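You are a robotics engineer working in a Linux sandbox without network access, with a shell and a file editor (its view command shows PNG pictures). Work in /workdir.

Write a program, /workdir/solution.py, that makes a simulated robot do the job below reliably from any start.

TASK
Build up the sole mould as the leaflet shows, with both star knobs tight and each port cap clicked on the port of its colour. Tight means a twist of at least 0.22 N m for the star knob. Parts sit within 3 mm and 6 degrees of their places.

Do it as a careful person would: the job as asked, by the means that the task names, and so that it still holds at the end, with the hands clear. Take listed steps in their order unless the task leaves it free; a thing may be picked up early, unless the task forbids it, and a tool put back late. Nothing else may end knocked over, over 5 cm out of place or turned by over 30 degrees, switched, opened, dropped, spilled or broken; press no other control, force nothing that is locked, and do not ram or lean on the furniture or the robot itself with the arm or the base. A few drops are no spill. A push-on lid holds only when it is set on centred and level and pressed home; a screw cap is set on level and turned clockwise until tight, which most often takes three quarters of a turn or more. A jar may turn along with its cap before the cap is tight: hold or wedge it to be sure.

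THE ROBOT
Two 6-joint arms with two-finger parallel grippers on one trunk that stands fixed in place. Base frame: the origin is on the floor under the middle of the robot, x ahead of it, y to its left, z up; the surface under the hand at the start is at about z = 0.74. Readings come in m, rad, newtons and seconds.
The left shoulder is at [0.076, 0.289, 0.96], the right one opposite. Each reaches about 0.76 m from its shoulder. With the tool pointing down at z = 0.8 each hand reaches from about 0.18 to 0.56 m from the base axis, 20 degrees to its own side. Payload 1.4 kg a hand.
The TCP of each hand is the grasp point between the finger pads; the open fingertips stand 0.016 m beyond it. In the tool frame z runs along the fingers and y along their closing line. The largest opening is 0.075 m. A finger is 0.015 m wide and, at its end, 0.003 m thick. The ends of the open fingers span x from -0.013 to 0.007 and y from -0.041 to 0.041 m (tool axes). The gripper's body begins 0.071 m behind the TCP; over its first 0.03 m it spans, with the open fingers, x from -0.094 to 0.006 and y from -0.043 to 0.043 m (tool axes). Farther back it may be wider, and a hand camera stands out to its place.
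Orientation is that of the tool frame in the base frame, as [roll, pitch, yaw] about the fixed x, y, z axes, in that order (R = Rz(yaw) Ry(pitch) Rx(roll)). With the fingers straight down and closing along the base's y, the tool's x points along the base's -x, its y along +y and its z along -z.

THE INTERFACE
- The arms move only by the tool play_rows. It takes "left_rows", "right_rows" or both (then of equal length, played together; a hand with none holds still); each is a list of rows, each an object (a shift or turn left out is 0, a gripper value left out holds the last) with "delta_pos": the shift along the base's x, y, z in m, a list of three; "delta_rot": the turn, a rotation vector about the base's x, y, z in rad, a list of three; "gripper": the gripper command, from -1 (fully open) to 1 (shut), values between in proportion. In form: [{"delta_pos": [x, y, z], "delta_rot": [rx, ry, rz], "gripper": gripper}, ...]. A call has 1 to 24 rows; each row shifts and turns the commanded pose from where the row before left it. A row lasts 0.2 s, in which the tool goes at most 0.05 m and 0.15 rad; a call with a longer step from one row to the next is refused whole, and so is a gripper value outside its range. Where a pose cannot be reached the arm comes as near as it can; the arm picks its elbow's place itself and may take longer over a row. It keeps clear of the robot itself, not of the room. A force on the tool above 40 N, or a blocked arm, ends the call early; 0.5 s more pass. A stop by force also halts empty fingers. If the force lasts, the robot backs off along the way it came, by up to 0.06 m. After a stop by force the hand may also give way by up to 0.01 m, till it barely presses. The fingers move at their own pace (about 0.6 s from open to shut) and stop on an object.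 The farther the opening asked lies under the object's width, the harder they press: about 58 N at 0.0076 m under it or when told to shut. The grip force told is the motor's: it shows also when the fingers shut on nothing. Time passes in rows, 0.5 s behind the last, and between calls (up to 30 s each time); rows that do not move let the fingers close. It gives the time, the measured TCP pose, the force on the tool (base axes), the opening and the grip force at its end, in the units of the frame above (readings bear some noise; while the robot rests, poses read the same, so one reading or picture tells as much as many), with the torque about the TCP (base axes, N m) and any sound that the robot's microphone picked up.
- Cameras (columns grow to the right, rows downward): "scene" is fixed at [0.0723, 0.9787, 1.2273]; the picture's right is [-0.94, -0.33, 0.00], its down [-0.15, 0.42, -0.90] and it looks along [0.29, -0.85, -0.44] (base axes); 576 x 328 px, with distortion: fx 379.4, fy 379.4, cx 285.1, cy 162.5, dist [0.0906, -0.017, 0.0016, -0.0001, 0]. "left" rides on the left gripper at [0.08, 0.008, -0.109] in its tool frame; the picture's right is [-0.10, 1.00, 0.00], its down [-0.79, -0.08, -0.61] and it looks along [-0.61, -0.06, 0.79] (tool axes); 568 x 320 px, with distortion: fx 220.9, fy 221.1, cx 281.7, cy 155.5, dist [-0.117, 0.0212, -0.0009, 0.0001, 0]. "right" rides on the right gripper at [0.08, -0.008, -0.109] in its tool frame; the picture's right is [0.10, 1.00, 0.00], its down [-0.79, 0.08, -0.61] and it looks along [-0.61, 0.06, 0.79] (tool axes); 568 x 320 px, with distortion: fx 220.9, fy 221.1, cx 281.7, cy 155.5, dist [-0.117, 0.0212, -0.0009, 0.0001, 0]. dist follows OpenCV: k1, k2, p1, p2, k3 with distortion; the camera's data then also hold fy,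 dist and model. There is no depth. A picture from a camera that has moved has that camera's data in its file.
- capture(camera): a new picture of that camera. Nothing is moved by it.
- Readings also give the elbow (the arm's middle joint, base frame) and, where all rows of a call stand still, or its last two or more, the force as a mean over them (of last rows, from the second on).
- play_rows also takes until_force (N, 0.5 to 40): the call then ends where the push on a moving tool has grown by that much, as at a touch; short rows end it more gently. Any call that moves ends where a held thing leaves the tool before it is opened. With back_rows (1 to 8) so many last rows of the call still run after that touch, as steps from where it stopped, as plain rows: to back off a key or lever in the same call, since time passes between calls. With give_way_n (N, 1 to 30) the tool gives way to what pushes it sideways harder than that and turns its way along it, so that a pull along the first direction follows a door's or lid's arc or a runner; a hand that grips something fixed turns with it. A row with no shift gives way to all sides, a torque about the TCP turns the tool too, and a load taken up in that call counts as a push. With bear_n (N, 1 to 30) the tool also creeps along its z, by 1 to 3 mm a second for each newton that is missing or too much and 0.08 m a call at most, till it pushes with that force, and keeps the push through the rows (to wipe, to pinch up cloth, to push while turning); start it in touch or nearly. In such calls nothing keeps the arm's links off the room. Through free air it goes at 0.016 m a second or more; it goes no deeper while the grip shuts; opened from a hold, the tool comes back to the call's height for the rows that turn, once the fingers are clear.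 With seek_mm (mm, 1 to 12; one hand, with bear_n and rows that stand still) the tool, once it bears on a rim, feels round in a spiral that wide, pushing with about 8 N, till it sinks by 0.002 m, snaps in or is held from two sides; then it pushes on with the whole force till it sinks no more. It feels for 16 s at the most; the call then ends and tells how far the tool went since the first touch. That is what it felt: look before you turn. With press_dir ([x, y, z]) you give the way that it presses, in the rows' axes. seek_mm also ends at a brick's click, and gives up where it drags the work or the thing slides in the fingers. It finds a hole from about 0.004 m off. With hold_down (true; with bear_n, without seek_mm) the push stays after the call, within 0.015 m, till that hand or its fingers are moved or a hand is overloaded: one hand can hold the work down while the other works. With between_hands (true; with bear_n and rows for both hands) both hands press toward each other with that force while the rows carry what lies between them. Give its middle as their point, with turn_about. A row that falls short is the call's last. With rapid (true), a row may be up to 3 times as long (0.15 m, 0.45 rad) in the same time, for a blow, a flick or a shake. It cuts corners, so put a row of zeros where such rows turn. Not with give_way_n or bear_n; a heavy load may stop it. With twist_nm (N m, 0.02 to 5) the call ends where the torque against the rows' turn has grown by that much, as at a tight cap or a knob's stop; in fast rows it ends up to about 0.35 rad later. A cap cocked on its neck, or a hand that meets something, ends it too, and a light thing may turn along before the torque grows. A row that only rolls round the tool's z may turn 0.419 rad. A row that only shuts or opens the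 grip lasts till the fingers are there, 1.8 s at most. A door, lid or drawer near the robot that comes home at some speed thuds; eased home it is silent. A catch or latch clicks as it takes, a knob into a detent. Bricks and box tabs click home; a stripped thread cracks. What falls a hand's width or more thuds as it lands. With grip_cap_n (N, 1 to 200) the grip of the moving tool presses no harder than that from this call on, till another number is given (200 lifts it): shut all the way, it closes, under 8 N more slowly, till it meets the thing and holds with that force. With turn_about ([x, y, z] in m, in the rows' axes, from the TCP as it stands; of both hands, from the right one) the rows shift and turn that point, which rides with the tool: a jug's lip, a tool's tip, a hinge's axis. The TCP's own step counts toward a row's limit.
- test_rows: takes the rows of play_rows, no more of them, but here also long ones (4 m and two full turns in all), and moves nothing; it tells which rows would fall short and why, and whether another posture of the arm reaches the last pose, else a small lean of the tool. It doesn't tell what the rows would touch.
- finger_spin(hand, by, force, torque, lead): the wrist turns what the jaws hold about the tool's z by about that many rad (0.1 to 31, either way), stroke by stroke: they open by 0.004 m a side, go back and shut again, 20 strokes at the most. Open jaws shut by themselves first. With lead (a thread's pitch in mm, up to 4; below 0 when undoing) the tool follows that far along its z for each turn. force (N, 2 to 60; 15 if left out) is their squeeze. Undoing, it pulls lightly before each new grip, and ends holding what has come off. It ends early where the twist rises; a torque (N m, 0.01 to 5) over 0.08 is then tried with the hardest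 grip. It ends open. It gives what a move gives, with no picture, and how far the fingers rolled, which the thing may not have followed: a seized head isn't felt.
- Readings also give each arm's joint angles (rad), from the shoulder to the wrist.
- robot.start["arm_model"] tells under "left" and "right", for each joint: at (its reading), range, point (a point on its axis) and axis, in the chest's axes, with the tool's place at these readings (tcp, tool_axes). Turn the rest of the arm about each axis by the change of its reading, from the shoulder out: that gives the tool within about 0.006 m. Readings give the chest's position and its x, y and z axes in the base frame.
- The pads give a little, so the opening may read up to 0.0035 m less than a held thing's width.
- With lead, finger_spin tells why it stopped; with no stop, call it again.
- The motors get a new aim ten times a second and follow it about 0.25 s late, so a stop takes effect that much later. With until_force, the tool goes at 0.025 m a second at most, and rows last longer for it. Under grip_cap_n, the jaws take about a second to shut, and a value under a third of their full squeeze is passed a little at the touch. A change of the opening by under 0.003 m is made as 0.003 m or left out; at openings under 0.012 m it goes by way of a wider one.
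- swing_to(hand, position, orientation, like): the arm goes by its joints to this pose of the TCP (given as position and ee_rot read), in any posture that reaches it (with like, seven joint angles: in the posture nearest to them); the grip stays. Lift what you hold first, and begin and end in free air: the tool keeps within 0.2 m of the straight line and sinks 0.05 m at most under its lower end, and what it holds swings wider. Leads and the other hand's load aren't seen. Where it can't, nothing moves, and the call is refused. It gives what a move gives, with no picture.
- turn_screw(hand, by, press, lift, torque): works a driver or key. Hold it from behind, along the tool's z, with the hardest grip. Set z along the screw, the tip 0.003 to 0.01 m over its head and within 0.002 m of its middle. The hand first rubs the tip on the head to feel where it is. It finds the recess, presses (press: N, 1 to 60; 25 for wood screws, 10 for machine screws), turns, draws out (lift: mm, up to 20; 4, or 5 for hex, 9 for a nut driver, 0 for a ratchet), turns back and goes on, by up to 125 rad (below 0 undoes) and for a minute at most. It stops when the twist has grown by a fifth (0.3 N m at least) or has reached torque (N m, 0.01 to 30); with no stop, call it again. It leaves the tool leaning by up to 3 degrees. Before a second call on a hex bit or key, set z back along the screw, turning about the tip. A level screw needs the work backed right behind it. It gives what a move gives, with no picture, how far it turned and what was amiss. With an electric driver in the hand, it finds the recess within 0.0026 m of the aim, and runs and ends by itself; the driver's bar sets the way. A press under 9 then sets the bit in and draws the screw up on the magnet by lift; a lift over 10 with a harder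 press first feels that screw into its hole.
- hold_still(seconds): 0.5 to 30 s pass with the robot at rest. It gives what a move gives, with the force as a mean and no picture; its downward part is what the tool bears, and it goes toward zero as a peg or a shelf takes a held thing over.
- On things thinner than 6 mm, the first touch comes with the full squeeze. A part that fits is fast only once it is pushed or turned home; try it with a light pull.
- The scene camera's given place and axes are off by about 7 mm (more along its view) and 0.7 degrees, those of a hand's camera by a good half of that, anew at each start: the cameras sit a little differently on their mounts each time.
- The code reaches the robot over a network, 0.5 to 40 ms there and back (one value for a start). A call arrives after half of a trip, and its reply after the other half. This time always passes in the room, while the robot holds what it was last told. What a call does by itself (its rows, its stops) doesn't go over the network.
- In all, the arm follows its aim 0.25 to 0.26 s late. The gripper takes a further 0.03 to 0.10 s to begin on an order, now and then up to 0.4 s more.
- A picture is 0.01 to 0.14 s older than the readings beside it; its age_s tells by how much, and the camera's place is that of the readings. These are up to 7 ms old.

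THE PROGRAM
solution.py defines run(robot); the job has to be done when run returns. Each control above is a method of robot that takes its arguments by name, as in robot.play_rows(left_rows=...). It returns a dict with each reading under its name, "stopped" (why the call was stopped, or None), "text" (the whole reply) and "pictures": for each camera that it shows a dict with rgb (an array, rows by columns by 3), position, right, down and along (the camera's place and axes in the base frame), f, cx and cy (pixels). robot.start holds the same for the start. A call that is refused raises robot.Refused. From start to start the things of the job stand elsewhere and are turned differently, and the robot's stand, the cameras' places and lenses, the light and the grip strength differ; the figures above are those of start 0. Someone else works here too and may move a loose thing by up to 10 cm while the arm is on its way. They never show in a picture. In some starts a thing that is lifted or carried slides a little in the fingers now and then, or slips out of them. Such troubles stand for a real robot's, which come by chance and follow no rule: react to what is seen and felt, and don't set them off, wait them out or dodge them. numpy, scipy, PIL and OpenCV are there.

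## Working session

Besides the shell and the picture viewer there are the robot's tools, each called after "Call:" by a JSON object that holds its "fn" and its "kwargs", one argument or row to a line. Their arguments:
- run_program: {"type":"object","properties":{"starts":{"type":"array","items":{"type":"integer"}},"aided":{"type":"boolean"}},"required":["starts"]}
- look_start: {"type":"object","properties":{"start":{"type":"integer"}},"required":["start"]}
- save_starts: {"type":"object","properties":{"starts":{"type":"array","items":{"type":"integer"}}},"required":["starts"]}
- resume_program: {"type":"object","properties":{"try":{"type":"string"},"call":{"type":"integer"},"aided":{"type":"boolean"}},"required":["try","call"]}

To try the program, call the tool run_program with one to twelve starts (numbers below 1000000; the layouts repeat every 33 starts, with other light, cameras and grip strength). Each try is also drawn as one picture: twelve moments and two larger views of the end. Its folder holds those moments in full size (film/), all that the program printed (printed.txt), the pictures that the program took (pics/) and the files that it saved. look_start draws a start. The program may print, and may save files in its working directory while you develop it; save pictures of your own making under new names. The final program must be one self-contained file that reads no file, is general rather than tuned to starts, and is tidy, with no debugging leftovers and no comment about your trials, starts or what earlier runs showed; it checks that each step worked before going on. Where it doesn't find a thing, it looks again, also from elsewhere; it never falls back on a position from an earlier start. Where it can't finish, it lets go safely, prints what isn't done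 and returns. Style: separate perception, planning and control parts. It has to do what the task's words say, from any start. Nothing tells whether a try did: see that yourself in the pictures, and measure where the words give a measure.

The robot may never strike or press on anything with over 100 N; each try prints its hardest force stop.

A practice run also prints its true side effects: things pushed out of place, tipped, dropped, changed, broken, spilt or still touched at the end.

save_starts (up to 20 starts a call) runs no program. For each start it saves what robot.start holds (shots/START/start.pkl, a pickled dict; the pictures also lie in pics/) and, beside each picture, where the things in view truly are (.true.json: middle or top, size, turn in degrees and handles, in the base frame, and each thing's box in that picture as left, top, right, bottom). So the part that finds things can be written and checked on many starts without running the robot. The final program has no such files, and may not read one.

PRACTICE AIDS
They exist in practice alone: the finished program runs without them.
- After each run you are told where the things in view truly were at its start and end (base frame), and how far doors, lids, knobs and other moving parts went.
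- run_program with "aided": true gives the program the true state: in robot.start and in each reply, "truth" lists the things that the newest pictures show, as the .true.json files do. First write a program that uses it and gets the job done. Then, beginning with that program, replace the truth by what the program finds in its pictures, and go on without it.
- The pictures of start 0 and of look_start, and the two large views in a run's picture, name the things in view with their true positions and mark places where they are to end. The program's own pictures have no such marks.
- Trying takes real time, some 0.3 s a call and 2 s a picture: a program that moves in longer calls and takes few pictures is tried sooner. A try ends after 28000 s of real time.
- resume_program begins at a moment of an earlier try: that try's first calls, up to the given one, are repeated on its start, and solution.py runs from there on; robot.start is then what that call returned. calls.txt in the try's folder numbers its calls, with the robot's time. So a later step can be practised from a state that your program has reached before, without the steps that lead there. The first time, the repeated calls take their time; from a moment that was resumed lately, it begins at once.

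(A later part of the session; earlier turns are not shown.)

```bash
cd /workdir && cat src/c_mould.py; cat src/g_control.py; cat a11.py
```

```text
BASE_HEIGHT, BOARD_HEIGHT = 22, 8
SOLE = np.array([(26.9, 28.8), (15.2, 27.4), (3.5, 25.7), (-8.2, 23.9), (-20, 22.9), (-31.8, 22.7), (-43.6, 22.3),
                 (-55.4, 21.1), (-66.3, 16.8), (-73.6, 7.8), (-74.8, -3.9), (-69.5, -14.2), (-59.4, -20.2),
                 (-47.8, -22.2), (-36, -22.9), (-24.2, -23.7), (-12.4, -24.7), (-.7, -26), (11.1, -27.6),
                 (22.8, -28.6), (34.6, -28.2), (46.3, -26.1), (57.3, -21.8), (66.7, -14.8), (73.3, -5),
                 (75.5, 6.5), (71.3, 17.3), (61.8, 24.1), (50.5, 27.4), (38.7, 28.8)])
PIN_HOLES = [(x, y) for x in (-80, 80) for y in (-42, 42)]
STUDS = [(-113, 0), (113, 0)]
PORTS = {'red': (-118, -56), 'blue': (118, -56)}
DOWELS = [(-62, 0), (-40, 0), (-18, 0), (12, 0), (34, 3), (60, 3)]
RACK_PINS, RACK_SPRUE, RACK_HEIGHT = [(115, y) for y in (100, 58, 16, -26)], (115, -85), 14


def smooth(outline, n):
    spline = CubicSpline(np.arange(len(outline) + 1), np.vstack([outline, outline[:1]]), bc_type='periodic')
    return spline(np.arange(n) * len(outline) / n)


def base_shape():
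    """The mould base; its origin is the middle of its top, x runs from heel to toe."""
    shape = Shape().prism(box(-135, 135, -75, 75), -20, 0, 6, crease=False).rim(smooth(SOLE, 90), .3, 99)
    for x, y in PIN_HOLES:
        shape.hole(x, y, 5.33, 0)
    for x, y in PORTS.values():
        shape.rim(circle(x, y, 13.72), .45, 99).block(circle(x, y, 4.8, 8), 0, 14)
    for x, y in STUDS:
        shape.block(circle(x, y, 4.3, 8), 0, 48)
    for x, y in DOWELS:
        shape.block(circle(x, y, 3.3, 6), 0, 9)
    return shape


def board_shape(depth, width):
    return Shape().prism(box(-depth / 2, depth / 2, -width / 2, width / 2), -BOARD_HEIGHT, 0, 8, crease=False)


def sole_outline(grown):
    points = smooth(SOLE, 400)
    return points + grown * unit(np.roll(points, -1, 0) - np.roll(points, 1, 0))[:, ::-1] * (1, -1)


def sole_side(side):
    """One long side of the inserts' outline, from heel to toe."""
    points = sole_outline(-.2)
    points = np.roll(points, -points[:, 0].argmin(), 0)
    tip = points[:, 0].argmax()
    return points[:tip + 1] if side < 0 else np.vstack([points[tip:], points[:1]])[::-1]


def resampled(line, step):
    lengths = np.r_[0, np.cumsum(norm(np.diff(line, axis=0)))]
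    at = np.linspace(0, lengths[-1], max(2, round(lengths[-1] / step) + 1))
    return np.c_[np.interp(at, lengths, line[:, 0]), np.interp(at, lengths, line[:, 1])]


def insert_shape(x0, x1, holes):
    """The piece of the sole between two cuts, centred between them."""
    sides = [sole_side(side) for side in (-1, 1)]
    sides = [np.c_[x, np.interp(x, *s.T)] for s in sides for x in [np.linspace(max(x0, s[0, 0]), min(x1, s[-1, 0]), 300)]]
    middle = np.array([(x0 + x1) / 2, 0])
    fine, coarse = (np.vstack([resampled(sides[0], step), resampled(sides[1], step)[::-1]]) - middle for step in (3, 14))
    fine = fine[norm(fine - np.roll(fine, 1, 0)) > .1]
    shape = Shape().rim(fine, 12, 3).rim(fine, 0, 3, -1).block(coarse, 0, 12)
    for x, y, radius in holes:
        shape.hole(x - middle[0], y, radius, 12).hole(x - middle[0], y, radius, 0, -1)
    return shape


def ring_shape(side):
    """The side ring on the base's -y or +y side; its origin lies midway between its holes."""
    points = sole_outline(1.1)
    points = np.roll(points, -np.argmax(points[:, 1] * side < 0), 0)
    curve = resampled(points[points[:, 1] * side > .25], 4)[::-1]
    outline = np.vstack([curve, np.array([(94.9, .25), (94.9, 54.87), (-94.9, 54.87), (-94.9, .25)]) * side]) - (0, 42 * side)
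    shape = Shape().rim(outline, 24, 4).rim(outline, 0, 8, -1)
    steps = np.vstack([(-95 * side, .25 * side), resampled(curve, 16), (95 * side, .25 * side)]) - (0, 42 * side)
    for a, b in zip(steps, steps[1:]):
        shape.block([a, b, (b[0], 13 * side), (a[0], 13 * side)], 0, 24)
    for x in (-80, 80):
        shape.hole(x, 0, 5.5, 24)
    return shape


def plate_shape():
    """The core plate; its origin is the middle of the face that rests on the rings."""
    half = np.array([(95, -55), (95, -15), (127, -15), (127, 15), (95, 15), (95, 55)])
    shape = Shape().rim(np.vstack([half, -half]), 8, 6).rim(np.vstack([half, -half]), 0, 12, -1)
    shape.block(box(-95, 95, -55, 55), 0, 8).block(box(-127, 127, -15, 15), 0, 8).block(SOLE[::3] * .9, -8, 0)
    for x, y, radius in [(*p, 5.5) for p in PIN_HOLES] + [(*p, 4.6) for p in STUDS] + [(50, 0, 6.3)]:
        shape.hole(x, y, radius, 8)
    shape.prism(box(-39.5, 21, -7.7, 7.7), 21.2, 35, 3, crease=False)
    return shape.block(box(-39, -29, -5, 5), 8, 21).block(box(9, 19, -5, 5), 8, 21)


def knob_shape():
    shape, arc = Shape().cylinder(9, 0, 11, (.5, .5)), np.linspace(-75, 75, 6) * DEG
    centres = circle(0, 0, 10, 5)
    outline = np.array([c + 8.15 * np.array([np.cos(k * 72 * DEG + a), np.sin(k * 72 * DEG + a)])
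                        for k, c in enumerate(centres) for a in arc])
    shape.rim(outline, 24.4, 99, 1, False).rim(outline, 11.6, 99, -1, False)
    for centre in centres:
        shape.barrels.append(np.r_[centre, 8, 11.6, 24.4] * MM)
        shape.block(circle(*centre, 8, 8), 11, 25)
    return shape.block(centres, 11, 25).hole(0, 0, 4, 0, -1)


def leaflet_shape():
    """The leaflet on its stand, as steps; its origin is the middle of its lower edge."""
    shape = Shape()
    for k in range(15):
        shape.block(box(10 * k - 4, 170, -216, 216), 0, 20 * k + 22)
    return shape


class Kind:
    """What the parts of one kind have in common.

    symmetry: how many turns about its z axis look alike (0: round). rests: the pitches, in degrees,
    at which it can lie on a level surface. grips: across which faces it is held, as middle, axis of the
    closing line, and width. leeway: how far it may lean when it is let go and still right itself.
    props: how high above the surface it may lie. ends: the heights of the end with a spot in its middle and of
    the plain end, and a radius outside that spot. painted: which of its solids have the paint.
    """

    def __init__(self, shape, paint, symmetry, rests, grips, mass=0., leeway=0, props=(0,), ends=None, slotted=False,
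                 painted=slice(None), bore=0):
        self.shape, self.paint, self.symmetry, self.mass = shape, paint, symmetry, mass
        self.leeway, self.props, self.ends, self.slotted = leeway * DEG, np.array(props) * MM, ends, slotted
        self.rests, self.bore = np.array(rests) * DEG, bore * MM
        lines = {'x': turn(2, np.pi / 2), 'y': np.eye(4), 'z': turn(0, np.pi / 2)}
        self.grips = [(shift(*np.array(middle) * MM) @ lines[axis], width * MM) for middle, axis, width in grips]
        self.corners = np.vstack(shape.corners)
        self.middle = (self.corners.min(0) + self.corners.max(0)) / 2
        self.radius = norm(self.corners - self.middle).max()
        self.body = np.vstack([.7 * corners + .3 * corners.mean(0) for corners in shape.corners[painted]])

    def accepts(self, find, margin=0.):
        return find.paint > .4 and find.share > (.78 if self.paint == 'metal' else .48) + margin

    def resting(self, x, y, level, yaw, pitch):
        """Its pose when it lies with its middle over a point."""
        R = turn(2, yaw) @ turn(1, -pitch)
        middle = apply(R, self.middle)
        return shift(x - middle[0], y - middle[1], level - apply(R, self.corners)[:, 2].min()) @ R

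    def yaws(self, pitch, step):
        """The turns about the vertical that look different at that pitch."""
        repeats = self.symmetry if abs(np.sin(pitch)) < .1 else 1
        return np.arange(0, 2 * np.pi / repeats - 1e-6, step) if repeats else [0.]


def round_grips(width, heights, length=None):
    """Grips across a round part at some heights, and from end to end."""
    return [((0, 0, z), 'y', width) for z in heights] + ([((0, 0, length / 2), 'z', length)] if length else [])


def cap_kind(colour):
    shape = Shape().cylinder(8.85, 0, 23.2, upper=(.6, .6)).hole(0, 0, 4.85, 0, -1)
    return Kind(shape, colour, 0, (0, 90, 180), round_grips(17.7, (13, 17), 23.2), leeway=18, ends=(0, 23.2, 6.8))


KINDS = {
    'heel': Kind(insert_shape(-76.5, -28.5, [(-62, 0, 3.4), (-40, 0, 3.4)]), 'metal', 1, (0,),
                 [((9, 0, 7), 'y', 44.5), ((.7, -1, 7), 'x', 46.5)], slotted=True),
    'waist': Kind(insert_shape(-27.5, 21.5, [(-18, 0, 3.4), (-3, 0, 7.35), (12, 0, 3.4)]), 'metal', 1, (0,),
                  [((0, -.3, 7), 'y', 52), ((0, 0, 7), 'x', 49)], slotted=True, bore=24),
    'toe': Kind(insert_shape(22.5, 76.5, [(34, 3, 3.4), (60, 3, 3.4)]), 'metal', 1, (0,),
                [((-13, .4, 7), 'y', 57), ((-.6, 4, 7), 'x', 52.8)], slotted=True),
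    'vent': Kind(Shape().cylinder(6.95, 0, 13.2, (1, 1), (.5, .5)).rim(circle(0, 0, 3.6, 10), 13.2, 99), 'brass', 0, (0, 90, 180),
                 round_grips(13.8, (4, 7, 10), 13.2), leeway=22, ends=(13.2, 0, 5.2)),
    'pin': Kind(Shape().cylinder(5, 0, 58, (1.3, 2), (1.5, 3)), 'steel', 0, (0, 90), round_grips(10, (34, 44), 58)),
    'outer ring': Kind(ring_shape(-1), 'metal', 1, (0,), [((0, 1.7, 19), 'y', 29.5)], mass=.45),
    'inner ring': Kind(ring_shape(1), 'metal', 1, (0,), [((0, -2, 19), 'y', 30)], mass=.45),
    'plate': Kind(plate_shape(), 'metal', 1, (0,), [((0, 0, 28), 'y', 15.6), ((-9.2, 0, 28), 'x', 60.5)],
                  mass=.6, painted=slice(2), props=(5, 0)),
    'sprue': Kind(Shape().cylinder(5.9, 0, 8, (1.8, 1.8)).cylinder(12, 8, 22).hole(0, 0, 7, 22), 'brass', 0, (0, 50, 90, 180),
                  round_grips(24, (12, 15)) + [((4, 0, 11), 'z', 22)], leeway=8, bore=16),
    'collar': Kind(Shape().cylinder(11.9, 0, 8).hole(0, 0, 4.65, 8).hole(0, 0, 4.65, 0, -1), 'slate', 0, (0, 90),
                   round_grips(24, (5, 6)) + [((8, 0, 4), 'z', 8)], leeway=30, bore=14),
    'knob': Kind(knob_shape(), 'black', 5, (0, 58, 90, 180), [((.95, 0, 18), 'x', 34.1), ((2, 0, 18), 'y', 35), ((3, 0, 12.5), 'z', 25)],
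                 leeway=12, painted=slice(1, None)),
    'red cap': cap_kind('red'),
    'blue cap': cap_kind('blue'),
}
LEAFLET = leaflet_shape()
LANDMARKS = {
    'base': base_shape(),
    'parts board': board_shape(300, 260).block(box(99.5, 131.5, -120, 120), 0, RACK_HEIGHT),
    'plates board': board_shape(310, 270),
}

# The leaflet's steps: the kind of part and its seat on the base, then heights above that seat: where the part
# first touches, below which it is past all rims, and where it is let go.
class Step(namedtuple('Step', 'kind seat entry engaged release')):
    @property
    def fastened(self):
        return self.kind == 'knob' or self.kind.endswith('cap')

    @property
    def hover(self):
        return self.entry + 22 * MM

    @property
    def play(self):
        return 3.5 * MM if self.kind.endswith('cap') else 2.5 * MM if self.fastened else 2.2 * MM


STEPS = [Step(kind, shift(*np.array(seat) * MM), *np.array(heights) * MM) for kind, seat, heights in [
    ('heel', (-52.5, 0, 0), (9, 4, 0)),
    ('waist', (-3, 0, 0), (12, 4.5, 0)),
    ('toe', (49.5, 0, 0), (12, 4.5, 0)),
    ('vent', (-3, 0, 0), (12, 8.3, 6.5)),
    *[('pin', (*hole, -16), (16, 9, 0)) for hole in PIN_HOLES],
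    ('outer ring', (0, -42, 0), (42, 33, 0)),
    ('inner ring', (0, 42, 0), (42, 33, 0)),
    ('plate', (0, 0, 24), (24, 20, 0)),
    ('sprue', (50, 0, 24), (8, 4, 0)),
    *[('collar', (*stud, 32), (16, 10, 0)) for stud in STUDS],
    *[('knob', (*stud, 40), (8, 5, 0)) for stud in STUDS],
    *[(colour + ' cap', (*port, 0), (14, 10, 0)) for colour, port in PORTS.items()]]]


# ======================================================================================
# Control
# ======================================================================================

class Blocked(Trouble):
    """A move through free air was stopped."""


def read_pose(reply, hand):
    return pose(Rotation.from_euler('xyz', reply[hand + '_ee_rot']).as_matrix(), reply[hand + '_position'])


def picture_pose(picture):
    left, _, right = np.linalg.svd(np.array([picture['right'], picture['down'], picture['along']], float).T)
    return pose(left @ right, picture['position'])


class Arm:
    """Moves one arm in the calibrated frame.

    In free air, rows are worked out from the readings, which takes up the sag. In touch with the work
    the joints serve as springs: the arm keeps count of its aim, and the aim's lead over the readings
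    both sets and tells the forces.
    """
    STIFFNESS = np.array([80., 80., 80., 10., 10., 10.])     # N m per rad
    STIRS = np.c_[circle(0, 0, 3, 8)[[0, 4, 2, 6, 1, 5, 3, 7]], np.zeros(8)]     # pushes to and fro, N

    def __init__(self, robot, hand, calibration):
        self.robot, self.hand, self.calibration = robot, hand, calibration
        self.linkage, self.reply = calibration.linkages[hand], robot.start
        self.load, self.held_width, self.aim, self.snapped = 0., None, None, False

    def note(self, *words):
        self.robot.note(*words)

    @property
    def posture(self):
        return self.linkage.angles(read_pose(self.reply, self.hand), stretch=1.)

    @property
    def tool(self):
        return self.calibration.tool(self.hand, self.posture, self.load)

    @property
    def width(self):
        return self.reply[self.hand + '_grip_width']

    @property
    def holds(self):
        return self.held_width is not None

    def posture_for(self, T):
        q = self.calibration.angles(self.hand, T, self.load)
        if not np.isfinite(q).all():
            raise Trouble(f'out of reach for the {self.hand} arm')
        return q

    def play(self, steps, opening=None, **options):
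        """Plays steps (shift, rotation vector) as rows. Tells why it stopped early, if it did."""
        rows = [{'delta_pos': (step[:3] / count).tolist(), 'delta_rot': (step[3:] / count).tolist()} for step in steps
                for count in [1 + int(max(norm(step[:3]) / .049, norm(step[3:]) / .148))] for _ in range(count)]
        if opening is not None:
            rows[0]['gripper'] = float(1 - 2 * min(opening, OPEN) / OPEN)
        for first in range(0, len(rows), 24):
            try:
                self.reply = self.robot.play_rows(**{self.hand + '_rows': rows[first:first + 24]}, **options)
            except self.robot.Refused as refusal:
                raise Trouble(f'a move was refused: {refusal}') from refusal
            self.snapped |= any(sound in self.reply['text'].partition('heard:')[2] for sound in ('snap', 'click'))
            if self.reply['stopped']:
                self.aim = None
            self.check_hold()
            if self.reply['stopped']:
                return self.reply['stopped']
        return None

    def check_hold(self):
        if self.holds and (self.width < 2 * MM or 'left the tool' in (self.reply['stopped'] or '')):
            self.hold(None)
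            raise Trouble('the part has slipped out')
        if self.holds and self.width < self.held_width - 5 * MM:
            self.hold(self.load)
            raise Trouble('the part has turned in the fingers')

    # ---- in free air -----------------------------------------------------------------------

    def follow(self, postures, pace=1., opening=None):
        """Goes along straight lines in joint space through some postures."""
        postures, self.aim = [self.posture, *postures], None
        fine = np.vstack([np.linspace(a, b, 2 + int(norm(b - a) / .05))[:-1] for a, b in zip(postures, postures[1:])] + [postures[-1]])
        moves = np.array(self.steps_between(fine))
        times = np.r_[0, np.cumsum(np.maximum(norm(moves[:, :3]) / .046, norm(moves[:, 3:]) / .14) / pace + 1e-9)]
        at = np.linspace(0, times[-1], 2 + int(times[-1]))
        stopped = self.play(self.steps_between(np.array([np.interp(at, times, column) for column in fine.T]).T), opening)
        if stopped:
            raise Blocked(f'the {self.hand} arm was stopped: {stopped}')

    def steps_between(self, postures):
        poses = [self.linkage.frames(q)[-1] for q in postures]
        return [difference(b, a) for a, b in zip(poses, poses[1:])]

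    def lift(self, height):
        self.follow([self.linkage.raised(self.posture, height)], .3)

    def line(self, T, stride=15 * MM):
        """Goes straight to a pose."""
        self.aim = None
        self.bear(T, stride=stride)
        self.aim = None

    def withdraw(self, height):
        """Goes straight up, or as nearly so as the arm's reach allows."""
        try:
            self.line(shift(z=height) @ self.tool, 10 * MM)
        except Trouble:
            self.lift(height)

    def settle(self, T, tolerance=.5 * MM, tries=3):
        """Corrects the tool's place until it is near a pose; its height matters less. Gives the miss that is left."""
        misses = [np.inf, np.inf]
        for _ in range(tries + 1):
            miss = difference(T, self.tool)
            misses.append(norm(miss[:3] * (1, 1, .3)))
            stuck = misses[-1] > max(4 * MM, .8 * misses[-3])
            if misses[-1] < tolerance and norm(miss[3:]) < tolerance / .07 or stuck or len(misses) > tries + 2:
                break
            self.line(displaced(self.tool, .75 * miss))
        return misses[-1]

    # ---- in touch ----------------------------------------------------------------------------

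    def wound(self, T, force, at=None):
        """The aim that holds the tool at a pose while it exerts a force at a point."""
        q = self.posture_for(T)
        twists = self.linkage.twists(self.calibration.true_frames(self.hand, q, 0))
        return q + np.r_[force, np.cross(T[:3, 3] if at is None else at, force)] @ twists / self.STIFFNESS

    def bear(self, T, push=0., at=None, stride=3 * MM):
        """Moves the aim to a pose, and beyond it for a push; the push counts from when the arm was last free."""
        start, self.aim = self.posture if self.aim is None else self.aim, self.wound(T, (0, 0, -push), at)
        step, = self.steps_between([start, self.aim])
        count = 1 + int(max(norm(step[:3]) / stride, norm(step[3:]) / min(.08, 10 * stride)))
        return self.play([step / count] * count)

    def lower(self, T, at, force, floor=-np.inf):
        """Lowers the tool towards a pose, or to a floor above it. Gives the height that is left, measured at a point.

        While it sticks it pushes harder, up to the force that a function allows at that height.
        """
        point, push = apply(inv(T), at), 0
        height = apply(self.tool, point)[2] - at[2]
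        while height > floor + MM:
            stopped = self.bear(shift(z=max(height - 7 * MM, floor - MM, -3 * MM)) @ T, push, at)
            before, height = height, apply(self.tool, point)[2] - at[2]
            self.note(f'    lower {push:.0f} N', show(difference(self.tool @ shift(*point), T @ shift(*point))), stopped or self.exerts(at)[2].round(1))
            if stopped or before - height < MM and push >= force(height):
                break
            push += (2 + push / 4) * (before - height < MM)
        return height

    def stir(self, T, at, bias):
        """Lowers the tool to a pose while it pushes this way and that, so that no rim holds the work up.

        The pushes act at a point and lean towards a bias, which is the last of them. Where it sticks, it bears down harder.
        """
        point, ways = apply(inv(T), at), self.STIRS
        height, stalls = apply(self.tool, point)[2] - at[2], 0
        while height > MM and stalls < 4:
            drops, push = np.maximum(height - np.linspace(2, 10, len(ways)) * MM, -3 * MM), (0, 0, -2 * stalls)
            self.wind([self.wound(shift(z=z) @ T, bias + way + push, at + (0, 0, height)) for z, way in zip(drops, ways)])
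            before, height = height, apply(self.tool, point)[2] - at[2]
            stalls += before - height < 2.5 * MM
            self.note('    stir', show(difference(self.tool @ shift(*point), T @ shift(*point))), self.aim is not None and self.exerts(at)[:3].round(1))
        self.wind([self.wound(shift(z=height + z) @ T, force, at) for z, force in ((0, 1.5 * bias), (-2 * MM, bias), (-2 * MM, 0 * bias))])

    def rub(self, T, at):
        """Pushes this way and that at a point while it bears down lightly, so that the work drops off any small ledge."""
        self.wind([self.wound(shift(z=-2 * MM) @ T, way + (0, 0, -2), at) for way in (*self.STIRS, np.zeros(3))])

    def wind(self, aims):
        """Moves the aim through some postures, and dwells at each."""
        aims = [self.posture if self.aim is None else self.aim, *aims]
        self.aim = aims[-1]
        fine = [q for a, b in zip(aims, aims[1:]) for q in [*np.linspace(a, b, 3 + int(norm(b - a) / .2))[1:], b]]
        return self.play(self.steps_between([aims[0], *fine]))

    def sweep(self, poses, push=0., **options):
        """Moves the aim through some poses, one for each row."""
        aims = [self.posture if self.aim is None else self.aim] + [self.wound(T, (0, 0, -push)) for T in poses]
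        self.aim = aims[-1]
        return self.play(self.steps_between(aims), **options)

    def twist(self, poses, torque):
        """Turns clockwise through some poses until the torque has grown by so much. Gives the angle, and whether it has."""
        before = yaw_of(self.tool)
        stopped = self.sweep(poses, 1., twist_nm=torque)
        return (before - yaw_of(self.tool) + .5) % (2 * np.pi) - .5, 'torque' in (stopped or '')

    def is_held_down(self):
        """Whether the tool stays where it is under a light pull."""
        self.bear(self.tool)
        T = self.tool
        self.bear(shift(z=6 * MM) @ T, -2.)
        risen = self.tool[2, 3] - T[2, 3]
        self.note('    pull', risen * 1e3, self.exerts(T[:3, 3])[2], self.reply[self.hand + '_wrist_force'])
        self.bear(T)
        return risen < 3.5 * MM

    def exerts(self, at):
        """The force that the tool exerts, and its moment about a point."""
        twists = self.linkage.twists(self.calibration.true_frames(self.hand, self.posture, 0))
        return np.linalg.solve((adjoint(shift(*-at)) @ twists).T, self.STIFFNESS * (self.aim - self.posture))

    # ---- fingers and camera --------------------------------------------------------------------

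    def hold(self, mass):
        """Takes note of a part of that mass between the fingers, or of none."""
        self.held_width, self.load, self.aim = None if mass is None else self.width, mass or 0., None

    def open(self, width=OPEN):
        self.hold(None)
        self.play([np.zeros(6)], width)

    def close(self, force=60):
        self.play([np.zeros(6)], 0., grip_cap_n=force)
        return self.width

    def come_to_rest(self):
        """Waits until the readings stand still; the arm may still be moving when a call returns."""
        for _ in range(8):
            before = self.tool
            self.play([np.zeros(6)])
            if norm(difference(self.tool, before) * (1, 1, 1, .15, .15, .15)) < .5 * MM:
                break

    def look(self):
        self.come_to_rest()
        picture = self.robot.capture(camera=self.hand)['pictures'][self.hand]
        return View(picture, self.hand, self.posture, self.width, self.load)
from rt import *
import re
from multiprocessing import Pool
def one(d):
    run=d.split('/')[-1]; snaps=sorted(int(f.split('snap')[1][:-4]) for f in glob.glob(f'runs/{run}/snap*.pkl')); out=[]
    for n,tag,name,V,T in kept(run):
        if tag!='inspect' or name!='knob': continue
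        sc=snapscene(run,max([s for s in snaps if s<n] or snaps[:1])); kind=KINDS['knob']; spot=apply(T,kind.middle)
        part=min([p for p in sc.parts if p.name=='knob' and p.seat is None] or [p for p in sc.parts if p.name=='knob'],key=lambda p:9 if p.spot is None else norm(p.spot-spot)); part.pose=None; part.seat=None
        row=f'{run[-12:]} {n} {len(V)}'; shares=[]
        for b in (1,1.5,2):
            kind.shape.boost=b
            f=sc.examine(V,part,spot,None,Relief(sc.fixtures())); shares.append(f.share if f else 0)
            row+=' | '+('-' if not f else f's{f.share:.2f} p{f.paint:.2f} c{f.contrast:.2f} l{lean_of(f.pose)/DEG:.0f} d{norm(apply(f.pose,kind.middle)-spot)*1e3:.1f}')
        out.append((shares[0],row))
    return out
if __name__=='__main__':
    with Pool(2) as P: R=sum(P.map(one,sorted(glob.glob('/workdir/runs/054_*'))+sorted(glob.glob('/workdir/runs/044_*'))),[])
    R.sort(); print(len(R)); print('\n'.join(r for s,r in R[:48]))
```

```bash
cd /workdir && cat src/f_planning.py; sed -n 300,312p src/h_job.py; grep -n boost src/*
```

```text
# ======================================================================================
# Planning
# ======================================================================================

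HOVER = 40 * MM
CLEARANCE = 14 * MM
GAP = 18 * MM                   # by so much the fingers open wider than a part
CLUTTER = TABLE + 38 * MM       # a part that has not been found may reach this high
STROKE_STEP = .135
STROKE_ROWS = 24
FIRST_TURN = 70 * DEG           # a knob is turned at least this far before it is first let go
SLACKS = np.array([0, 2, 4, 8]) * MM
MARGINS = ((0, np.inf), (2, 5), (5, .6))        # how near the gripper comes to other things (mm), and the price of that
TIGHT_MARGINS = ((-2, np.inf), (0, 3), (2, 1))
TOUCHES = np.array([(0, 0, 3), (0, 0, 8), (0, 0, 11), (0, 0, 13), (3, 0, 13), (-2, 0, 13)]) * MM


class Grasp(namedtuple('Grasp', 'tool touch width opening')):
    """The tool's pose in a part's frame, where in the tool frame the fingers touch, and their gap on and off the part."""

    @property
    def contact(self):
        return self.tool @ shift(*self.touch)

    @property
    def held(self):
        return inv(self.tool)

    @property
    def cost(self):
        return (self.touch[2] / (16 * MM)) ** 2 + abs(self.touch[0]) / (6 * MM)


def closing_skin(width, opening):
    """The opened gripper, and the room that its fingertips sweep as they close on a part of that width."""
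    tips = [skin[skin[:, 2] > 0] for skin in (gripper_skin(width), gripper_skin((width + opening) / 2))]
    return np.vstack([gripper_skin(opening), *tips])


@functools.cache
def grasps_for(kind, gap):
    """The ways to hold a part: each grip, from each direction round the closing line, more or less deep."""
    tumbles, grasps = len(kind.rests) > 1, []
    for grip, width in kind.grips:
        endwise = abs(grip[2, 1]) > .5
        angles = np.arange(-165, 181, 15) if endwise else np.arange(-172.5, 181, 7.5) if tumbles else np.arange(-45, 46, 7.5)
        if endwise and not kind.symmetry:
            angles = (-90, -30, 0, 30, 90)
        opening = min(OPEN, width + gap)
        skins = np.vstack([gripper_skin(opening), gripper_skin(width + 8 * MM)])
        for side, angle, touch in itertools.product((0, np.pi) if kind.symmetry or endwise else (0,), angles, TOUCHES):
            tool = grip @ turn(2, side) @ tool_pose((0, 0, 0), 0, angle * DEG) @ shift(*-touch)
            if kind.shape.solids.distance(apply(tool, skins)).min() > 1.5 * MM:
                grasps.append(Grasp(tool, touch, width, opening))
    return grasps


def spins_of(kind):
    """Turns about its z axis that leave a part as it was."""
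    count = kind.symmetry or 24
    return np.array([turn(2, 2 * np.pi * k / count) for k in range(count)])


def levelled(kind, T):
    """The same pose of a round part, with its y axis level."""
    return T if kind.symmetry or lean_of(T) < 3 * DEG else T @ turn(2, np.arctan2(T[2, 1], T[2, 0]))


class Planner:
    """Rates tool poses and finds ways for the arms, against the scene as it stands. In a tight place it keeps less distance."""

    def __init__(self, scene, but=None, tight=False):
        self.scene, self.calibration = scene, scene.calibration
        self.relief, self.gap = scene.relief(but), 6 * MM if tight else GAP
        self.margins = [(self.relief.widened(margin * MM), price) for margin, price in (TIGHT_MARGINS if tight else MARGINS)]
        self.wide, self.safe = self.relief.widened(12 * MM), self.relief.widened(12 * MM)
        self.safe.height = np.maximum(self.safe.height, CLUTTER)

    def costs(self, hand, tools, skin, hover):
        """What it costs to come down to each of a stack of tool poses; infinite where that cannot be."""
        linkage, flat_tools = self.calibration.linkages[hand], tools.reshape(-1, 4, 4)
        tilt = np.arccos(np.clip(-flat_tools[:, 2, 2], -1, 1))
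        roll = abs(flat_tools[:, 2, 1])
        cost = np.where((tilt < 61 * DEG) & (roll < .4), (tilt / (35 * DEG)) ** 2 + 2 * roll, np.inf)
        ok = np.isfinite(cost)
        cost[ok] += np.maximum(*(linkage.strain(self.calibration.angles(hand, shift(z=lift) @ flat_tools[ok])) for lift in (0, hover)))
        tips = skin[:, 2] > -12 * MM
        for relief, price in self.margins:
            ok = np.isfinite(cost)
            room = np.minimum((relief.clearance(flat_tools[ok], skin[tips]) - 1.2 * MM) / (1.5 * MM),
                              (relief.clearance(flat_tools[ok], skin[~tips]) - 3 * MM) / (5 * MM))
            cost[ok] += np.where(room > 0, np.maximum(1 - room, 0) ** 2 / len(self.margins), price)
        for T in self.scene.mishaps:
            near = norm((flat_tools[:, :3, 3] - T[:3, 3]) * (1, 1, .25)) < .02
            cost += 2.5 * near * (np.tensordot(flat_tools[:, :3, :3], T[:3, :3]) > 1 + 2 * np.cos(20 * DEG))
        return cost.reshape(tools.shape[:-2])

    def room(self, hand, postures, points):
        tools = np.array([self.calibration.true_frames(hand, q, 0)[-1] for q in postures])
        return self.safe.clearance(tools, points).min()

    def way(self, hand, start, goal, points, clearance):
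        """Postures that lead up from one posture, then over everything to another; points ride on the tool."""
        raised = self.calibration.linkages[hand].raised
        lifts = [next((h for h in np.arange(0, .16, .01) if self.room(hand, [raised(q, h)], points) > clearance), .1)
                 for q in (start, goal)]
        most, best = 0, None
        options = itertools.product(np.arange(0, .15, .02), (False, True))      # a detour leads over the table's near edge
        for more, detour in sorted(options, key=lambda option: option[0] + .07 * option[1]):
            up, down = ([raised(q, h) for h in np.linspace(0, lift + more, 1 + int(np.ceil((lift + more) / .03)))]
                        for q, lift in zip((start, goal), lifts))
            middle = [np.r_[q[0], .25, 1.5, 1.2, q[4:]] for q in (up[-1], down[-1])] * detour
            across = [up[-1], *middle, down[-1]]
            room = self.room(hand, np.vstack([np.linspace(a, b, 3 + int(norm(b - a) / .06)) for a, b in zip(across, across[1:])]), points)
            if room > most:
                most, best = room, (up[1:], middle + down[::-1])
            if room > clearance:
                break
        if best is None:
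            self.scene.mishaps.append(self.calibration.true_frames(hand, goal, 0)[-1])
            raise Trouble(f'no clear way for the {hand} arm')
        return best

    def poke(self, point, opening):
        """The hand and the tool pose with which to set the fingertips on a point."""
        tips = [(tilt, (FINGER[0, 2 if tilt > 0 else 1] if tilt else FINGER[0, 1:3].mean(), 0, FINGER[0, 0])) for tilt in range(-10, 41, 10)]
        tools = np.array([tool_pose(point, yaw * DEG, tilt * DEG) @ shift(*-np.array(tip) * MM) for yaw in range(0, 360, 15) for tilt, tip in tips])
        costs = {hand: self.costs(hand, shift(z=6 * MM) @ tools, gripper_skin(opening), hover=25 * MM) for hand in HANDS}
        hand = min(HANDS, key=lambda hand: costs[hand].min())
        if not np.isfinite(costs[hand].min()):
            raise Trouble('no room for the fingertips')
        return hand, tools[costs[hand].argmin()]

    def stroke(self, kind, seat):
        """The longest clockwise turn that a knob can be given: the hand, its first pose in the seat's frame, and the angle."""
        (grip, width), best, most = kind.grips[0], None, -np.inf
        for hand, tilt in itertools.product(HANDS, np.arange(-10, 41, 10) * DEG):
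            tools = np.array([tool_pose((0, 0, grip[2, 3]), yaw, tilt) @ shift(z=-5 * MM) for yaw in np.arange(0, -4 * np.pi, -STROKE_STEP)])
            easy = self.costs(hand, seat @ tools, closing_skin(width, width + GAP), hover=15 * MM) < .35 + (tilt / (35 * DEG)) ** 2
            for first, end in np.flatnonzero(np.diff(np.r_[0, easy, 0])).reshape(-1, 2):
                worth, rows = (end - first) * STROKE_STEP - 3 * abs(tilt), min(end - first - 1, STROKE_ROWS)
                if worth > most and rows > 2:
                    best, most = (hand, tools[(first + end - 1 - rows) // 2], rows * STROKE_STEP), worth
        if best is None:
            raise Trouble('no room to turn the knob')
        return best

    def viewpoints(self, point, distance):
        """Tool poses from which a hand's camera sees a point at about that distance, with their costs."""
        found = []
        for hand, farther in itertools.product(HANDS, (0, .015, .03, .05)):
            camera = self.calibration.mount(hand)
            aims = [shift(*-apply(camera, unit(np.array([x, -.22, 1])) * (distance + farther))) for x in (-.4, 0, .4)]
            tools = np.array([tool_pose(point, yaw * DEG, tilt * DEG) @ aim for aim in aims
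                              for yaw in range(0, 360, 15) for tilt in range(-30, 31, 10)])
            tools = tools[np.isfinite(self.calibration.linkages[hand].strain(self.calibration.angles(hand, tools)))]
            tools = tools[self.safe.clearance(tools, gripper_skin(OPEN)) > CLEARANCE + MM]
            cost = self.costs(hand, tools, gripper_skin(OPEN), hover=0) + farther / .025
            found += [(c, hand, T, unit((T @ camera)[:3, 3] - point)) for c, T in zip(cost, tools) if np.isfinite(c)]
        return found


class Route:
    """How a part gets to its seat: at once, or by way of free spots where it is set down and taken anew."""

    def __init__(self, planner, part, step=None):
        self.planner, self.part, self.kind, self.step = planner, part, part.kind, step
        self.seat = step and planner.scene.base @ shift(z=step.release) @ step.seat
        self.regrasp = 6. if part.name == 'pin' else 3.
        self.grasps = grasps_for(self.kind, planner.gap)
        self.stations, self.onward = [], None

    def rate(self, hand, poses, grasps, slacks=(0,), hover=HOVER):
        """Costs by pose of the part and by grasp; poses is a stack for all grasps, or one for each.

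        At a price, the tool may stay higher by one of the slacks.
        """
        tools = poses.reshape(len(poses), -1, 4, 4) @ np.array([g.tool for g in grasps])
        cost, widths = np.empty(tools.shape[:2]), np.array([g.width for g in grasps])
        for width, opening in {(g.width, g.opening) for g in grasps}:
            alike, skin = widths == width, closing_skin(width, opening)
            cost[:, alike] = np.min([self.planner.costs(hand, shift(z=slack) @ tools[:, alike], skin, hover) + slack / (2 * MM)
                                     for slack in slacks], 0)
        return cost

    def free_spots(self, T):
        """Level places, not too close together, that have room for the part in the attitude of pose T."""
        planner, radius = self.planner, self.kind.radius
        outline = hull(apply(T, self.kind.corners)[:, :2])
        foot = grid_points(-radius, radius, -radius, radius, min(radius / 3, .012))
        foot = foot[(foot[:, :2] @ outline[:, :2].T + outline[:, 2]).max(1) < 4 * MM]
        points, under = self.places, self.places[:, None] + foot
        free = (planner.wide.at(under).max(1) < points[:, 2] + MM) & (self.sunk.at(under).min(1) > points[:, 2] - MM)
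        points, spots = points[free], []
        points = points[planner.scene.on_table(points[:, None] + foot, .02).all(1)]
        while len(points) and len(spots) < 8:
            spots.append(points[0])
            points = points[norm(points - points[0]) > .06]
        return spots

    def list_places(self):
        """Points on the table and the boards; the uncrowded ones between the arms come first."""
        relief = self.planner.relief
        points = grid_points(.24, .56, -.3, .6, .01)
        points[:, 2] = relief.at(points)
        points = points[points[:, 2] < TABLE + (BOARD_HEIGHT + 1) * MM]
        crowding = (relief.at(points[:, None] + grid_points(-.05, .05, -.05, .05, .01)) - points[:, 2:]).clip(0, .03).mean(1)
        self.places = points[np.argsort(norm(points[:, :2] - (.35, 0)) + 30 * crowding)]
        self.sunk = relief.widened(-6 * MM)

    def leaning(self, poses, grasps):
        """By pose and grasp, how a part is let go to come to rest in that pose; it may lean to spare the hand a steep tilt."""
        contacts = np.array([g.contact for g in grasps])
        placed = poses[:, None] @ contacts
        tilt = np.arctan2(-placed[..., 2, 0], -placed[..., 2, 2])
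        lean = np.sign(tilt) * np.clip(abs(tilt) - 30 * DEG, 0, self.kind.leeway)
        turns = np.tile(np.eye(4), (*lean.shape, 1, 1))
        turns[..., :3, :3] = Rotation.from_rotvec(lean.reshape(-1, 1) * (0, 1, 0)).as_matrix().reshape(*lean.shape, 3, 3)
        leant = placed @ turns @ np.linalg.inv(contacts)
        leant[..., 2, 3] = -(leant[..., 2, :3] @ self.kind.corners.T).min(-1)
        return leant

    def put_costs(self, hand, grasps, slacks=(0,)):
        """For each station and grasp, the cost and the pose of setting the part down there."""
        costs, poses = [], []
        for variants, spots in self.stations:
            options = self.leaning(variants, grasps)
            askew = np.arccos(np.clip((options[..., 2, :3] * variants[:, None, 2, :3]).sum(-1), -1, 1))
            for spot in spots:
                exposed = not self.planner.scene.on_table(spot, .07)
                cost = self.rate(hand, shift(*spot) @ options, grasps, slacks) + 3 * askew + .8 * exposed
                costs.append(cost.min(0))
                poses.append(shift(*spot) @ options[cost.argmin(0), np.arange(len(grasps))])
        return np.array(costs), np.array(poses)

    def add_stations(self, pitch):
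        """Adds free spots at which the part can rest at that pitch."""
        for yaw in self.kind.yaws(pitch, 30 * DEG if pitch or self.kind.symmetry == 1 else np.pi):
            T = self.kind.resting(0, 0, 0, yaw, pitch)
            self.stations.append((T @ spins_of(self.kind), self.free_spots(T)[:4 if pitch else 8]))

    def plan_stations(self, pitch):
        """Adds stations, and finds what it costs to go on from each."""
        self.list_places()
        self.add_stations(pitch)
        poses = [shift(*spot) @ variants for variants, spots in self.stations for spot in spots]
        if not poses:
            raise Trouble('no free spot on the table')
        take = {h: np.array([self.rate(h, T, self.grasps).min(0) for T in poses]) + [g.cost for g in self.grasps] for h in HANDS}
        put = {h: self.put_costs(h, self.grasps)[0] for h in HANDS}
        for _ in range(3):
            self.onward = self.regrasp + np.min([(take[h] + self.holding[h]).min(1) for h in HANDS], 0)
            self.holding = {h: np.minimum(self.holding[h], (put[h] + self.onward[:, None]).min(0)) for h in HANDS}

    def seat_costs(self, hand, grasps, slacks=(0,)):
        """Costs by spin and grasp. A push along the fingers is the surest, and only that way can it be a hard one."""
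        slant = np.array([np.arccos(np.clip(-g.tool[2, 2], -1, 1)) for g in grasps])
        turns = (0, -FIRST_TURN / 2, -FIRST_TURN) if self.part.name == 'knob' else (0,)
        hover = max(HOVER, self.step.hover - self.step.release)
        costs = [self.rate(hand, self.seat @ turn(2, angle) @ spins_of(self.kind), grasps, slacks, hover) for angle in turns]
        return np.max(costs, 0) + (slant / (18 * DEG if self.part.name.endswith('cap') else 30 * DEG)) ** 2

    def pick(self):
        """The cost of the best route, and the hand, the part's pose and the grasp that it begins with."""
        poses = levelled(self.kind, self.part.pose) @ spins_of(self.kind)
        first = {h: self.rate(h, poses, self.grasps) + [g.cost for g in self.grasps] for h in HANDS}
        self.holding = {h: self.seat_costs(h, self.grasps).min(0) for h in HANDS}
        for stops, pitch in enumerate((0, np.pi / 2) if lean_of(self.part.pose) > 45 * DEG else (0,), 1):
            if min((first[h] + self.holding[h]).min() for h in HANDS) > stops * (self.regrasp + 1.5):
                self.plan_stations(pitch)
        hand = min(HANDS, key=lambda h: (first[h] + self.holding[h]).min())
        total = first[hand] + self.holding[hand]
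        spin, index = np.unravel_index(total.argmin(), total.shape)
        return total.min(), hand, poses[spin], self.grasps[index]

    def aside(self, hand, grasp):
        """The easiest pose in which to set a held part down on a free spot."""
        self.list_places()
        for pitch in self.kind.rests[::-1] if self.part.name == 'pin' else self.kind.rests:
            self.add_stations(pitch)
            cost, poses = self.put_costs(hand, [grasp], SLACKS)
            if cost.min(initial=np.inf) < 6:
                break
        if not np.isfinite(cost.min(initial=np.inf)):
            raise Trouble(f'no place to put the {self.part.name}')
        return poses[cost.argmin(), 0]

    def put(self, hand, grasp):
        """Where a held part goes next: whether that is its seat, and its pose there."""
        seat = self.seat_costs(hand, [grasp], SLACKS[:2] if self.step.fastened else SLACKS)[:, 0]
        if not self.stations and not np.isfinite(seat.min()):
            self.plan_stations(0)
        if self.stations:
            cost, poses = self.put_costs(hand, [grasp], SLACKS)
            total = cost[:, 0] + np.minimum(self.onward, 50)
            if total.min() < seat.min():
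                return False, poses[total.argmin(), 0]
        if not np.isfinite(seat.min()):
            raise Trouble(f'no place to put the {self.part.name}')
        return True, self.seat @ spins_of(self.kind)[seat.argmin()]
                              np.arctan2(-T[1, 2], -T[0, 2]) if np.sin(pitch) > .1 else yaw_of(T), pitch))

    def set_aside(self, part):
        self.set_down(part, Route(Planner(self.scene, part), part).aside(part.hand, part.grasp))

    def set_below(self, part):
        T = self.held_pose(part)
        corners = apply(T, part.kind.corners)
        T = shift(z=(self.scene.relief().at(corners) - corners[:, 2]).max()) @ T
        self.arms[part.hand].lower(T @ part.grasp.tool, apply(T, part.kind.middle), lambda height: 0)
        self.let_go(part)

    def free_hand(self, part):
src/b_robot.py:8:    """A rigid body: solids for clearance and occlusion, edges for fitting, and a boost for faint ones. Built in mm."""
src/b_robot.py:10:    def __init__(self, boost=1.):
src/b_robot.py:11:        self.boost, self.solids = boost, Solids([])
src/d_vision.py:105:        self.boost = shape.boost
src/d_vision.py:116:        field = View.sample(edge_field(image * self.boost, blur), pixels - np.float32(corner))
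src/d_vision.py:129:        contrast = 75 * self.boost * slope / np.sqrt(abs(profile[:, 1:-1].mean(2)) + .004)
```

```bash
cd /workdir && sed -i 's/R\[:48\]/R[:110]/; s/for b in (1,1.5,2)/for b in (1,1.5)/' a11.py && time python a11.py
```

```text
132
044_start83 1558 2 | - | s0.27 p0.29 c0.11 l58 d14.3
044_start83 1567 2 | - | -
044_start83 1614 2 | - | -
044_start83 1621 2 | - | -
044_start83 1629 2 | - | -
044_start83 1910 2 | - | -
044_start91 1193 2 | - | s0.27 p0.25 c0.30 l58 d16.3
044_start91 1200 2 | - | -
044_start91 1207 2 | - | -
044_start91 1215 2 | - | -
044_start91 1221 2 | - | s0.39 p0.65 c0.20 l69 d25.9
044_start91 1249 3 | - | s0.25 p0.35 c0.15 l55 d16.7
044_start91 1256 2 | - | -
044_start91 1264 2 | - | s0.27 p0.65 c0.20 l27 d10.8
044_start91 1272 2 | - | s0.32 p0.43 c0.35 l62 d0.4
044_start91 1277 3 | - | -
044_start91 1290 3 | - | s0.34 p0.67 c0.19 l50 d18.6
044_start91 1394 2 | - | -
044_start91 1410 2 | - | -
044_start91 1425 2 | - | s0.29 p0.52 c0.10 l90 d31.7
044_start91 1538 4 | - | s0.43 p0.66 c0.21 l52 d19.2
044_start91 1545 2 | - | -
044_start91 1560 2 | - | s0.31 p0.03 c0.17 l90 d18.6
044_start91 1569 2 | - | -
044_start92 113 2 | - | -
044_start92 123 2 | - | -
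044_start92 141 2 | - | -
054_start125 1026 2 | - | s0.36 p0.68 c0.35 l90 d6.3
054_start125 1047 2 | - | s0.34 p0.77 c0.33 l90 d9.0
054_start125 1062 2 | - | -
054_start125 1069 2 | - | s0.21 p0.73 c0.30 l58 d14.5
054_start125 1101 2 | - | s0.55 p0.72 c0.34 l90 d5.3
054_start125 1108 2 | - | s0.23 p0.43 c0.15 l58 d9.7
054_start125 1122 2 | - | -
054_start125 1240 3 | - | s0.40 p0.78 c0.37 l90 d0.3
054_start125 1244 4 | - | s0.42 p0.71 c0.33 l90 d0.3
054_start125 1352 3 | - | s0.43 p0.80 c0.35 l90 d0.1
054_start125 1356 4 | - | s0.42 p0.72 c0.32 l90 d0.2
054_start125 1347 2 | s0.19 p0.71 c0.29 l58 d6.6 | s0.46 p0.91 c0.42 l90 d0.1
054_start125 1115 2 | s0.20 p0.56 c0.13 l47 d11.2 | s0.36 p0.54 c0.23 l55 d12.0
044_start91 1535 3 | s0.22 p0.27 c0.17 l83 d22.0 | s0.31 p0.30 c0.22 l52 d21.9
044_start92 131 2 | s0.23 p0.11 c0.06 l58 d0.9 | s0.27 p0.11 c0.06 l58 d1.0
054_start125 1076 2 | s0.23 p0.47 c0.15 l16 d12.5 | s0.30 p0.47 c0.13 l12 d11.5
054_start125 1055 2 | s0.24 p0.00 c0.02 l58 d14.2 | s0.29 p0.00 c0.02 l58 d14.2
044_start92 104 2 | s0.25 p0.03 c0.13 l90 d11.9 | s0.32 p0.03 c0.15 l90 d12.0
054_start125 1129 2 | s0.26 p0.44 c0.15 l47 d1.2 | s0.38 p0.39 c0.18 l48 d0.7
044_start91 1418 2 | s0.27 p0.29 c0.25 l58 d31.4 | s0.41 p0.34 c0.19 l52 d32.9
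044_start91 1553 2 | s0.29 p0.46 c0.29 l51 d7.7 | s0.40 p0.44 c0.37 l58 d2.0
044_start83 1550 2 | s0.31 p0.69 c0.27 l53 d9.5 | s0.38 p0.61 c0.30 l90 d0.2
044_start83 1606 2 | s0.31 p0.22 c0.19 l58 d2.4 | s0.33 p0.34 c0.16 l58 d5.0
044_start91 1244 2 | s0.33 p0.47 c0.20 l56 d0.0 | s0.41 p0.49 c0.17 l58 d8.1
044_start91 1401 2 | s0.36 p0.12 c0.15 l58 d49.5 | s0.47 p0.14 c0.16 l58 d49.7
044_start91 1285 2 | s0.36 p0.49 c0.31 l55 d1.3 | s0.34 p0.49 c0.26 l51 d0.9
054_start125 1235 2 | s0.37 p0.92 c0.46 l90 d0.1 | s0.44 p0.92 c0.46 l90 d0.1
044_start83 1539 3 | s0.38 p0.79 c0.38 l90 d0.4 | s0.40 p0.78 c0.35 l90 d0.7
044_start83 1522 2 | s0.39 p0.87 c0.46 l90 d0.2 | s0.43 p0.86 c0.46 l90 d0.2
044_start83 1443 3 | s0.41 p0.83 c0.39 l90 d0.5 | s0.45 p0.83 c0.39 l90 d0.5
044_start83 1499 4 | s0.41 p0.81 c0.40 l90 d0.0 | s0.46 p0.81 c0.39 l90 d0.0
044_start83 1525 3 | s0.42 p0.86 c0.44 l90 d0.1 | s0.44 p0.87 c0.45 l90 d0.1
044_start83 1867 3 | s0.42 p0.83 c0.43 l90 d0.9 | s0.48 p0.83 c0.40 l90 d0.2
044_start83 1530 4 | s0.42 p0.76 c0.40 l90 d0.1 | s0.48 p0.76 c0.39 l90 d0.1
044_start83 1536 2 | s0.43 p0.78 c0.28 l90 d0.0 | s0.48 p0.77 c0.28 l90 d0.1
044_start83 1446 4 | s0.43 p0.83 c0.39 l90 d0.0 | s0.46 p0.83 c0.40 l90 d0.0
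044_start83 1542 4 | s0.44 p0.79 c0.34 l90 d0.2 | s0.47 p0.79 c0.35 l90 d0.1
044_start83 1438 2 | s0.45 p0.79 c0.33 l90 d0.1 | s0.48 p0.80 c0.34 l90 d0.2
044_start83 1594 3 | s0.45 p0.82 c0.37 l90 d0.1 | s0.49 p0.82 c0.38 l90 d0.1
044_start83 1468 2 | s0.45 p0.98 c0.52 l90 d0.2 | s0.47 p0.98 c0.51 l90 d0.2
044_start83 1844 3 | s0.45 p0.81 c0.41 l90 d0.3 | s0.49 p0.82 c0.41 l90 d0.2
044_start83 1591 2 | s0.45 p0.81 c0.38 l90 d0.0 | s0.50 p0.81 c0.38 l90 d0.1
044_start83 1495 3 | s0.46 p0.82 c0.40 l90 d0.0 | s0.50 p0.82 c0.39 l90 d0.0
044_start91 1532 2 | s0.46 p0.53 c0.23 l51 d0.6 | s0.51 p0.53 c0.23 l51 d0.6
044_start83 1933 2 | s0.47 p0.74 c0.33 l90 d0.4 | s0.47 p0.74 c0.33 l90 d0.4
044_start83 1862 2 | s0.47 p0.97 c0.50 l90 d0.3 | s0.52 p0.97 c0.50 l90 d0.2
044_start83 1941 4 | s0.47 p0.70 c0.36 l90 d0.4 | s0.50 p0.70 c0.36 l90 d0.4
044_start83 1598 4 | s0.47 p0.78 c0.36 l90 d0.3 | s0.51 p0.78 c0.36 l90 d0.3
044_start83 1732 2 | s0.47 p0.97 c0.51 l90 d0.3 | s0.53 p0.97 c0.49 l90 d0.1
044_start83 1848 4 | s0.48 p0.73 c0.37 l90 d0.6 | s0.53 p0.72 c0.38 l90 d0.6
044_start83 1840 2 | s0.48 p0.97 c0.49 l90 d0.2 | s0.48 p0.97 c0.49 l90 d0.3
044_start83 1476 4 | s0.48 p0.78 c0.43 l90 d0.2 | s0.51 p0.77 c0.43 l90 d0.1
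044_start83 1490 2 | s0.48 p0.74 c0.34 l90 d0.0 | s0.55 p0.75 c0.35 l90 d0.1
044_start83 1740 4 | s0.48 p0.73 c0.35 l90 d0.8 | s0.54 p0.73 c0.36 l90 d0.8
044_start83 1937 3 | s0.49 p0.75 c0.37 l90 d0.3 | s0.50 p0.76 c0.36 l90 d0.3
044_start83 1871 4 | s0.49 p0.73 c0.37 l90 d0.0 | s0.55 p0.73 c0.38 l90 d0.1
044_start83 1736 3 | s0.49 p0.82 c0.40 l90 d1.0 | s0.53 p0.81 c0.40 l90 d0.1
044_start83 1472 3 | s0.52 p0.81 c0.44 l90 d0.0 | s0.55 p0.81 c0.43 l90 d0.0
044_start87 902 2 | s0.55 p0.98 c0.56 l0 d0.0 | s0.65 p0.98 c0.57 l0 d0.1
054_start123 984 2 | s0.58 p0.90 c0.54 l0 d0.1 | s0.68 p0.89 c0.53 l0 d0.0
054_start117 972 2 | s0.62 p0.99 c0.79 l0 d0.2 | s0.76 p0.99 c0.78 l0 d0.2
054_start125 992 2 | s0.63 p0.79 c0.41 l90 d0.1 | s0.66 p0.78 c0.41 l90 d0.1
054_start123 1027 2 | s0.65 p0.87 c0.64 l0 d0.0 | s0.71 p0.87 c0.62 l0 d0.0
044_start91 1124 2 | s0.65 p0.97 c0.49 l0 d0.1 | s0.69 p0.96 c0.50 l0 d1.1
044_start88 1030 2 | s0.66 p0.99 c0.82 l0 d0.0 | s0.72 p0.99 c0.82 l0 d0.0
044_start84 863 2 | s0.69 p0.87 c0.41 l0 d0.2 | s0.79 p0.84 c0.40 l0 d1.2
044_start86 955 2 | s0.69 p0.90 c0.45 l0 d0.2 | s0.72 p0.90 c0.44 l0 d0.2
044_start90 1096 2 | s0.70 p0.97 c0.71 l0 d0.0 | s0.78 p0.97 c0.71 l0 d0.0
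054_start100 1082 2 | s0.71 p0.99 c0.72 l0 d0.0 | s0.78 p0.99 c0.72 l0 d1.1
054_start128 947 2 | s0.71 p0.91 c0.67 l0 d0.0 | s0.80 p0.90 c0.67 l0 d0.0
044_start87 946 2 | s0.72 p0.97 c0.69 l0 d0.0 | s0.80 p0.97 c0.68 l0 d0.0
044_start82 812 2 | s0.73 p0.99 c0.76 l0 d0.0 | s0.89 p0.99 c0.76 l0 d0.0
054_start128 908 2 | s0.73 p0.90 c0.61 l0 d0.1 | s0.84 p0.91 c0.58 l0 d0.1
044_start82 856 2 | s0.74 p0.95 c0.62 l0 d0.1 | s0.85 p0.95 c0.64 l0 d0.0
054_start117 1016 2 | s0.74 p0.99 c0.78 l0 d0.3 | s0.78 p0.99 c0.78 l0 d0.3
044_start81 1000 2 | s0.74 p0.99 c0.72 l0 d0.0 | s0.78 p0.99 c0.72 l0 d0.0
054_start127 1215 2 | s0.75 p0.89 c0.49 l0 d0.1 | s0.82 p0.89 c0.49 l0 d0.1
044_start90 1140 2 | s0.75 p0.98 c0.71 l0 d0.0 | s0.81 p0.98 c0.73 l0 d0.0
054_start131 973 2 | s0.75 p0.96 c0.67 l0 d0.3 | s0.85 p0.96 c0.68 l0 d0.3
044_start89 1315 2 | s0.76 p0.95 c0.65 l0 d0.0 | s0.83 p0.95 c0.65 l0 d0.0
054_start124 1306 2 | s0.76 p0.99 c0.81 l0 d0.0 | s0.77 p0.99 c0.81 l0 d0.0
054_start99 941 2 | s0.76 p0.99 c0.69 l0 d0.0 | s0.84 p0.98 c0.71 l0 d0.0
044_start83 1407 2 | s0.76 p0.73 c0.40 l90 d0.2 | s0.79 p0.73 c0.41 l89 d0.1
real	2m16.849s
user	3m14.587s
sys	0m3.278s
```

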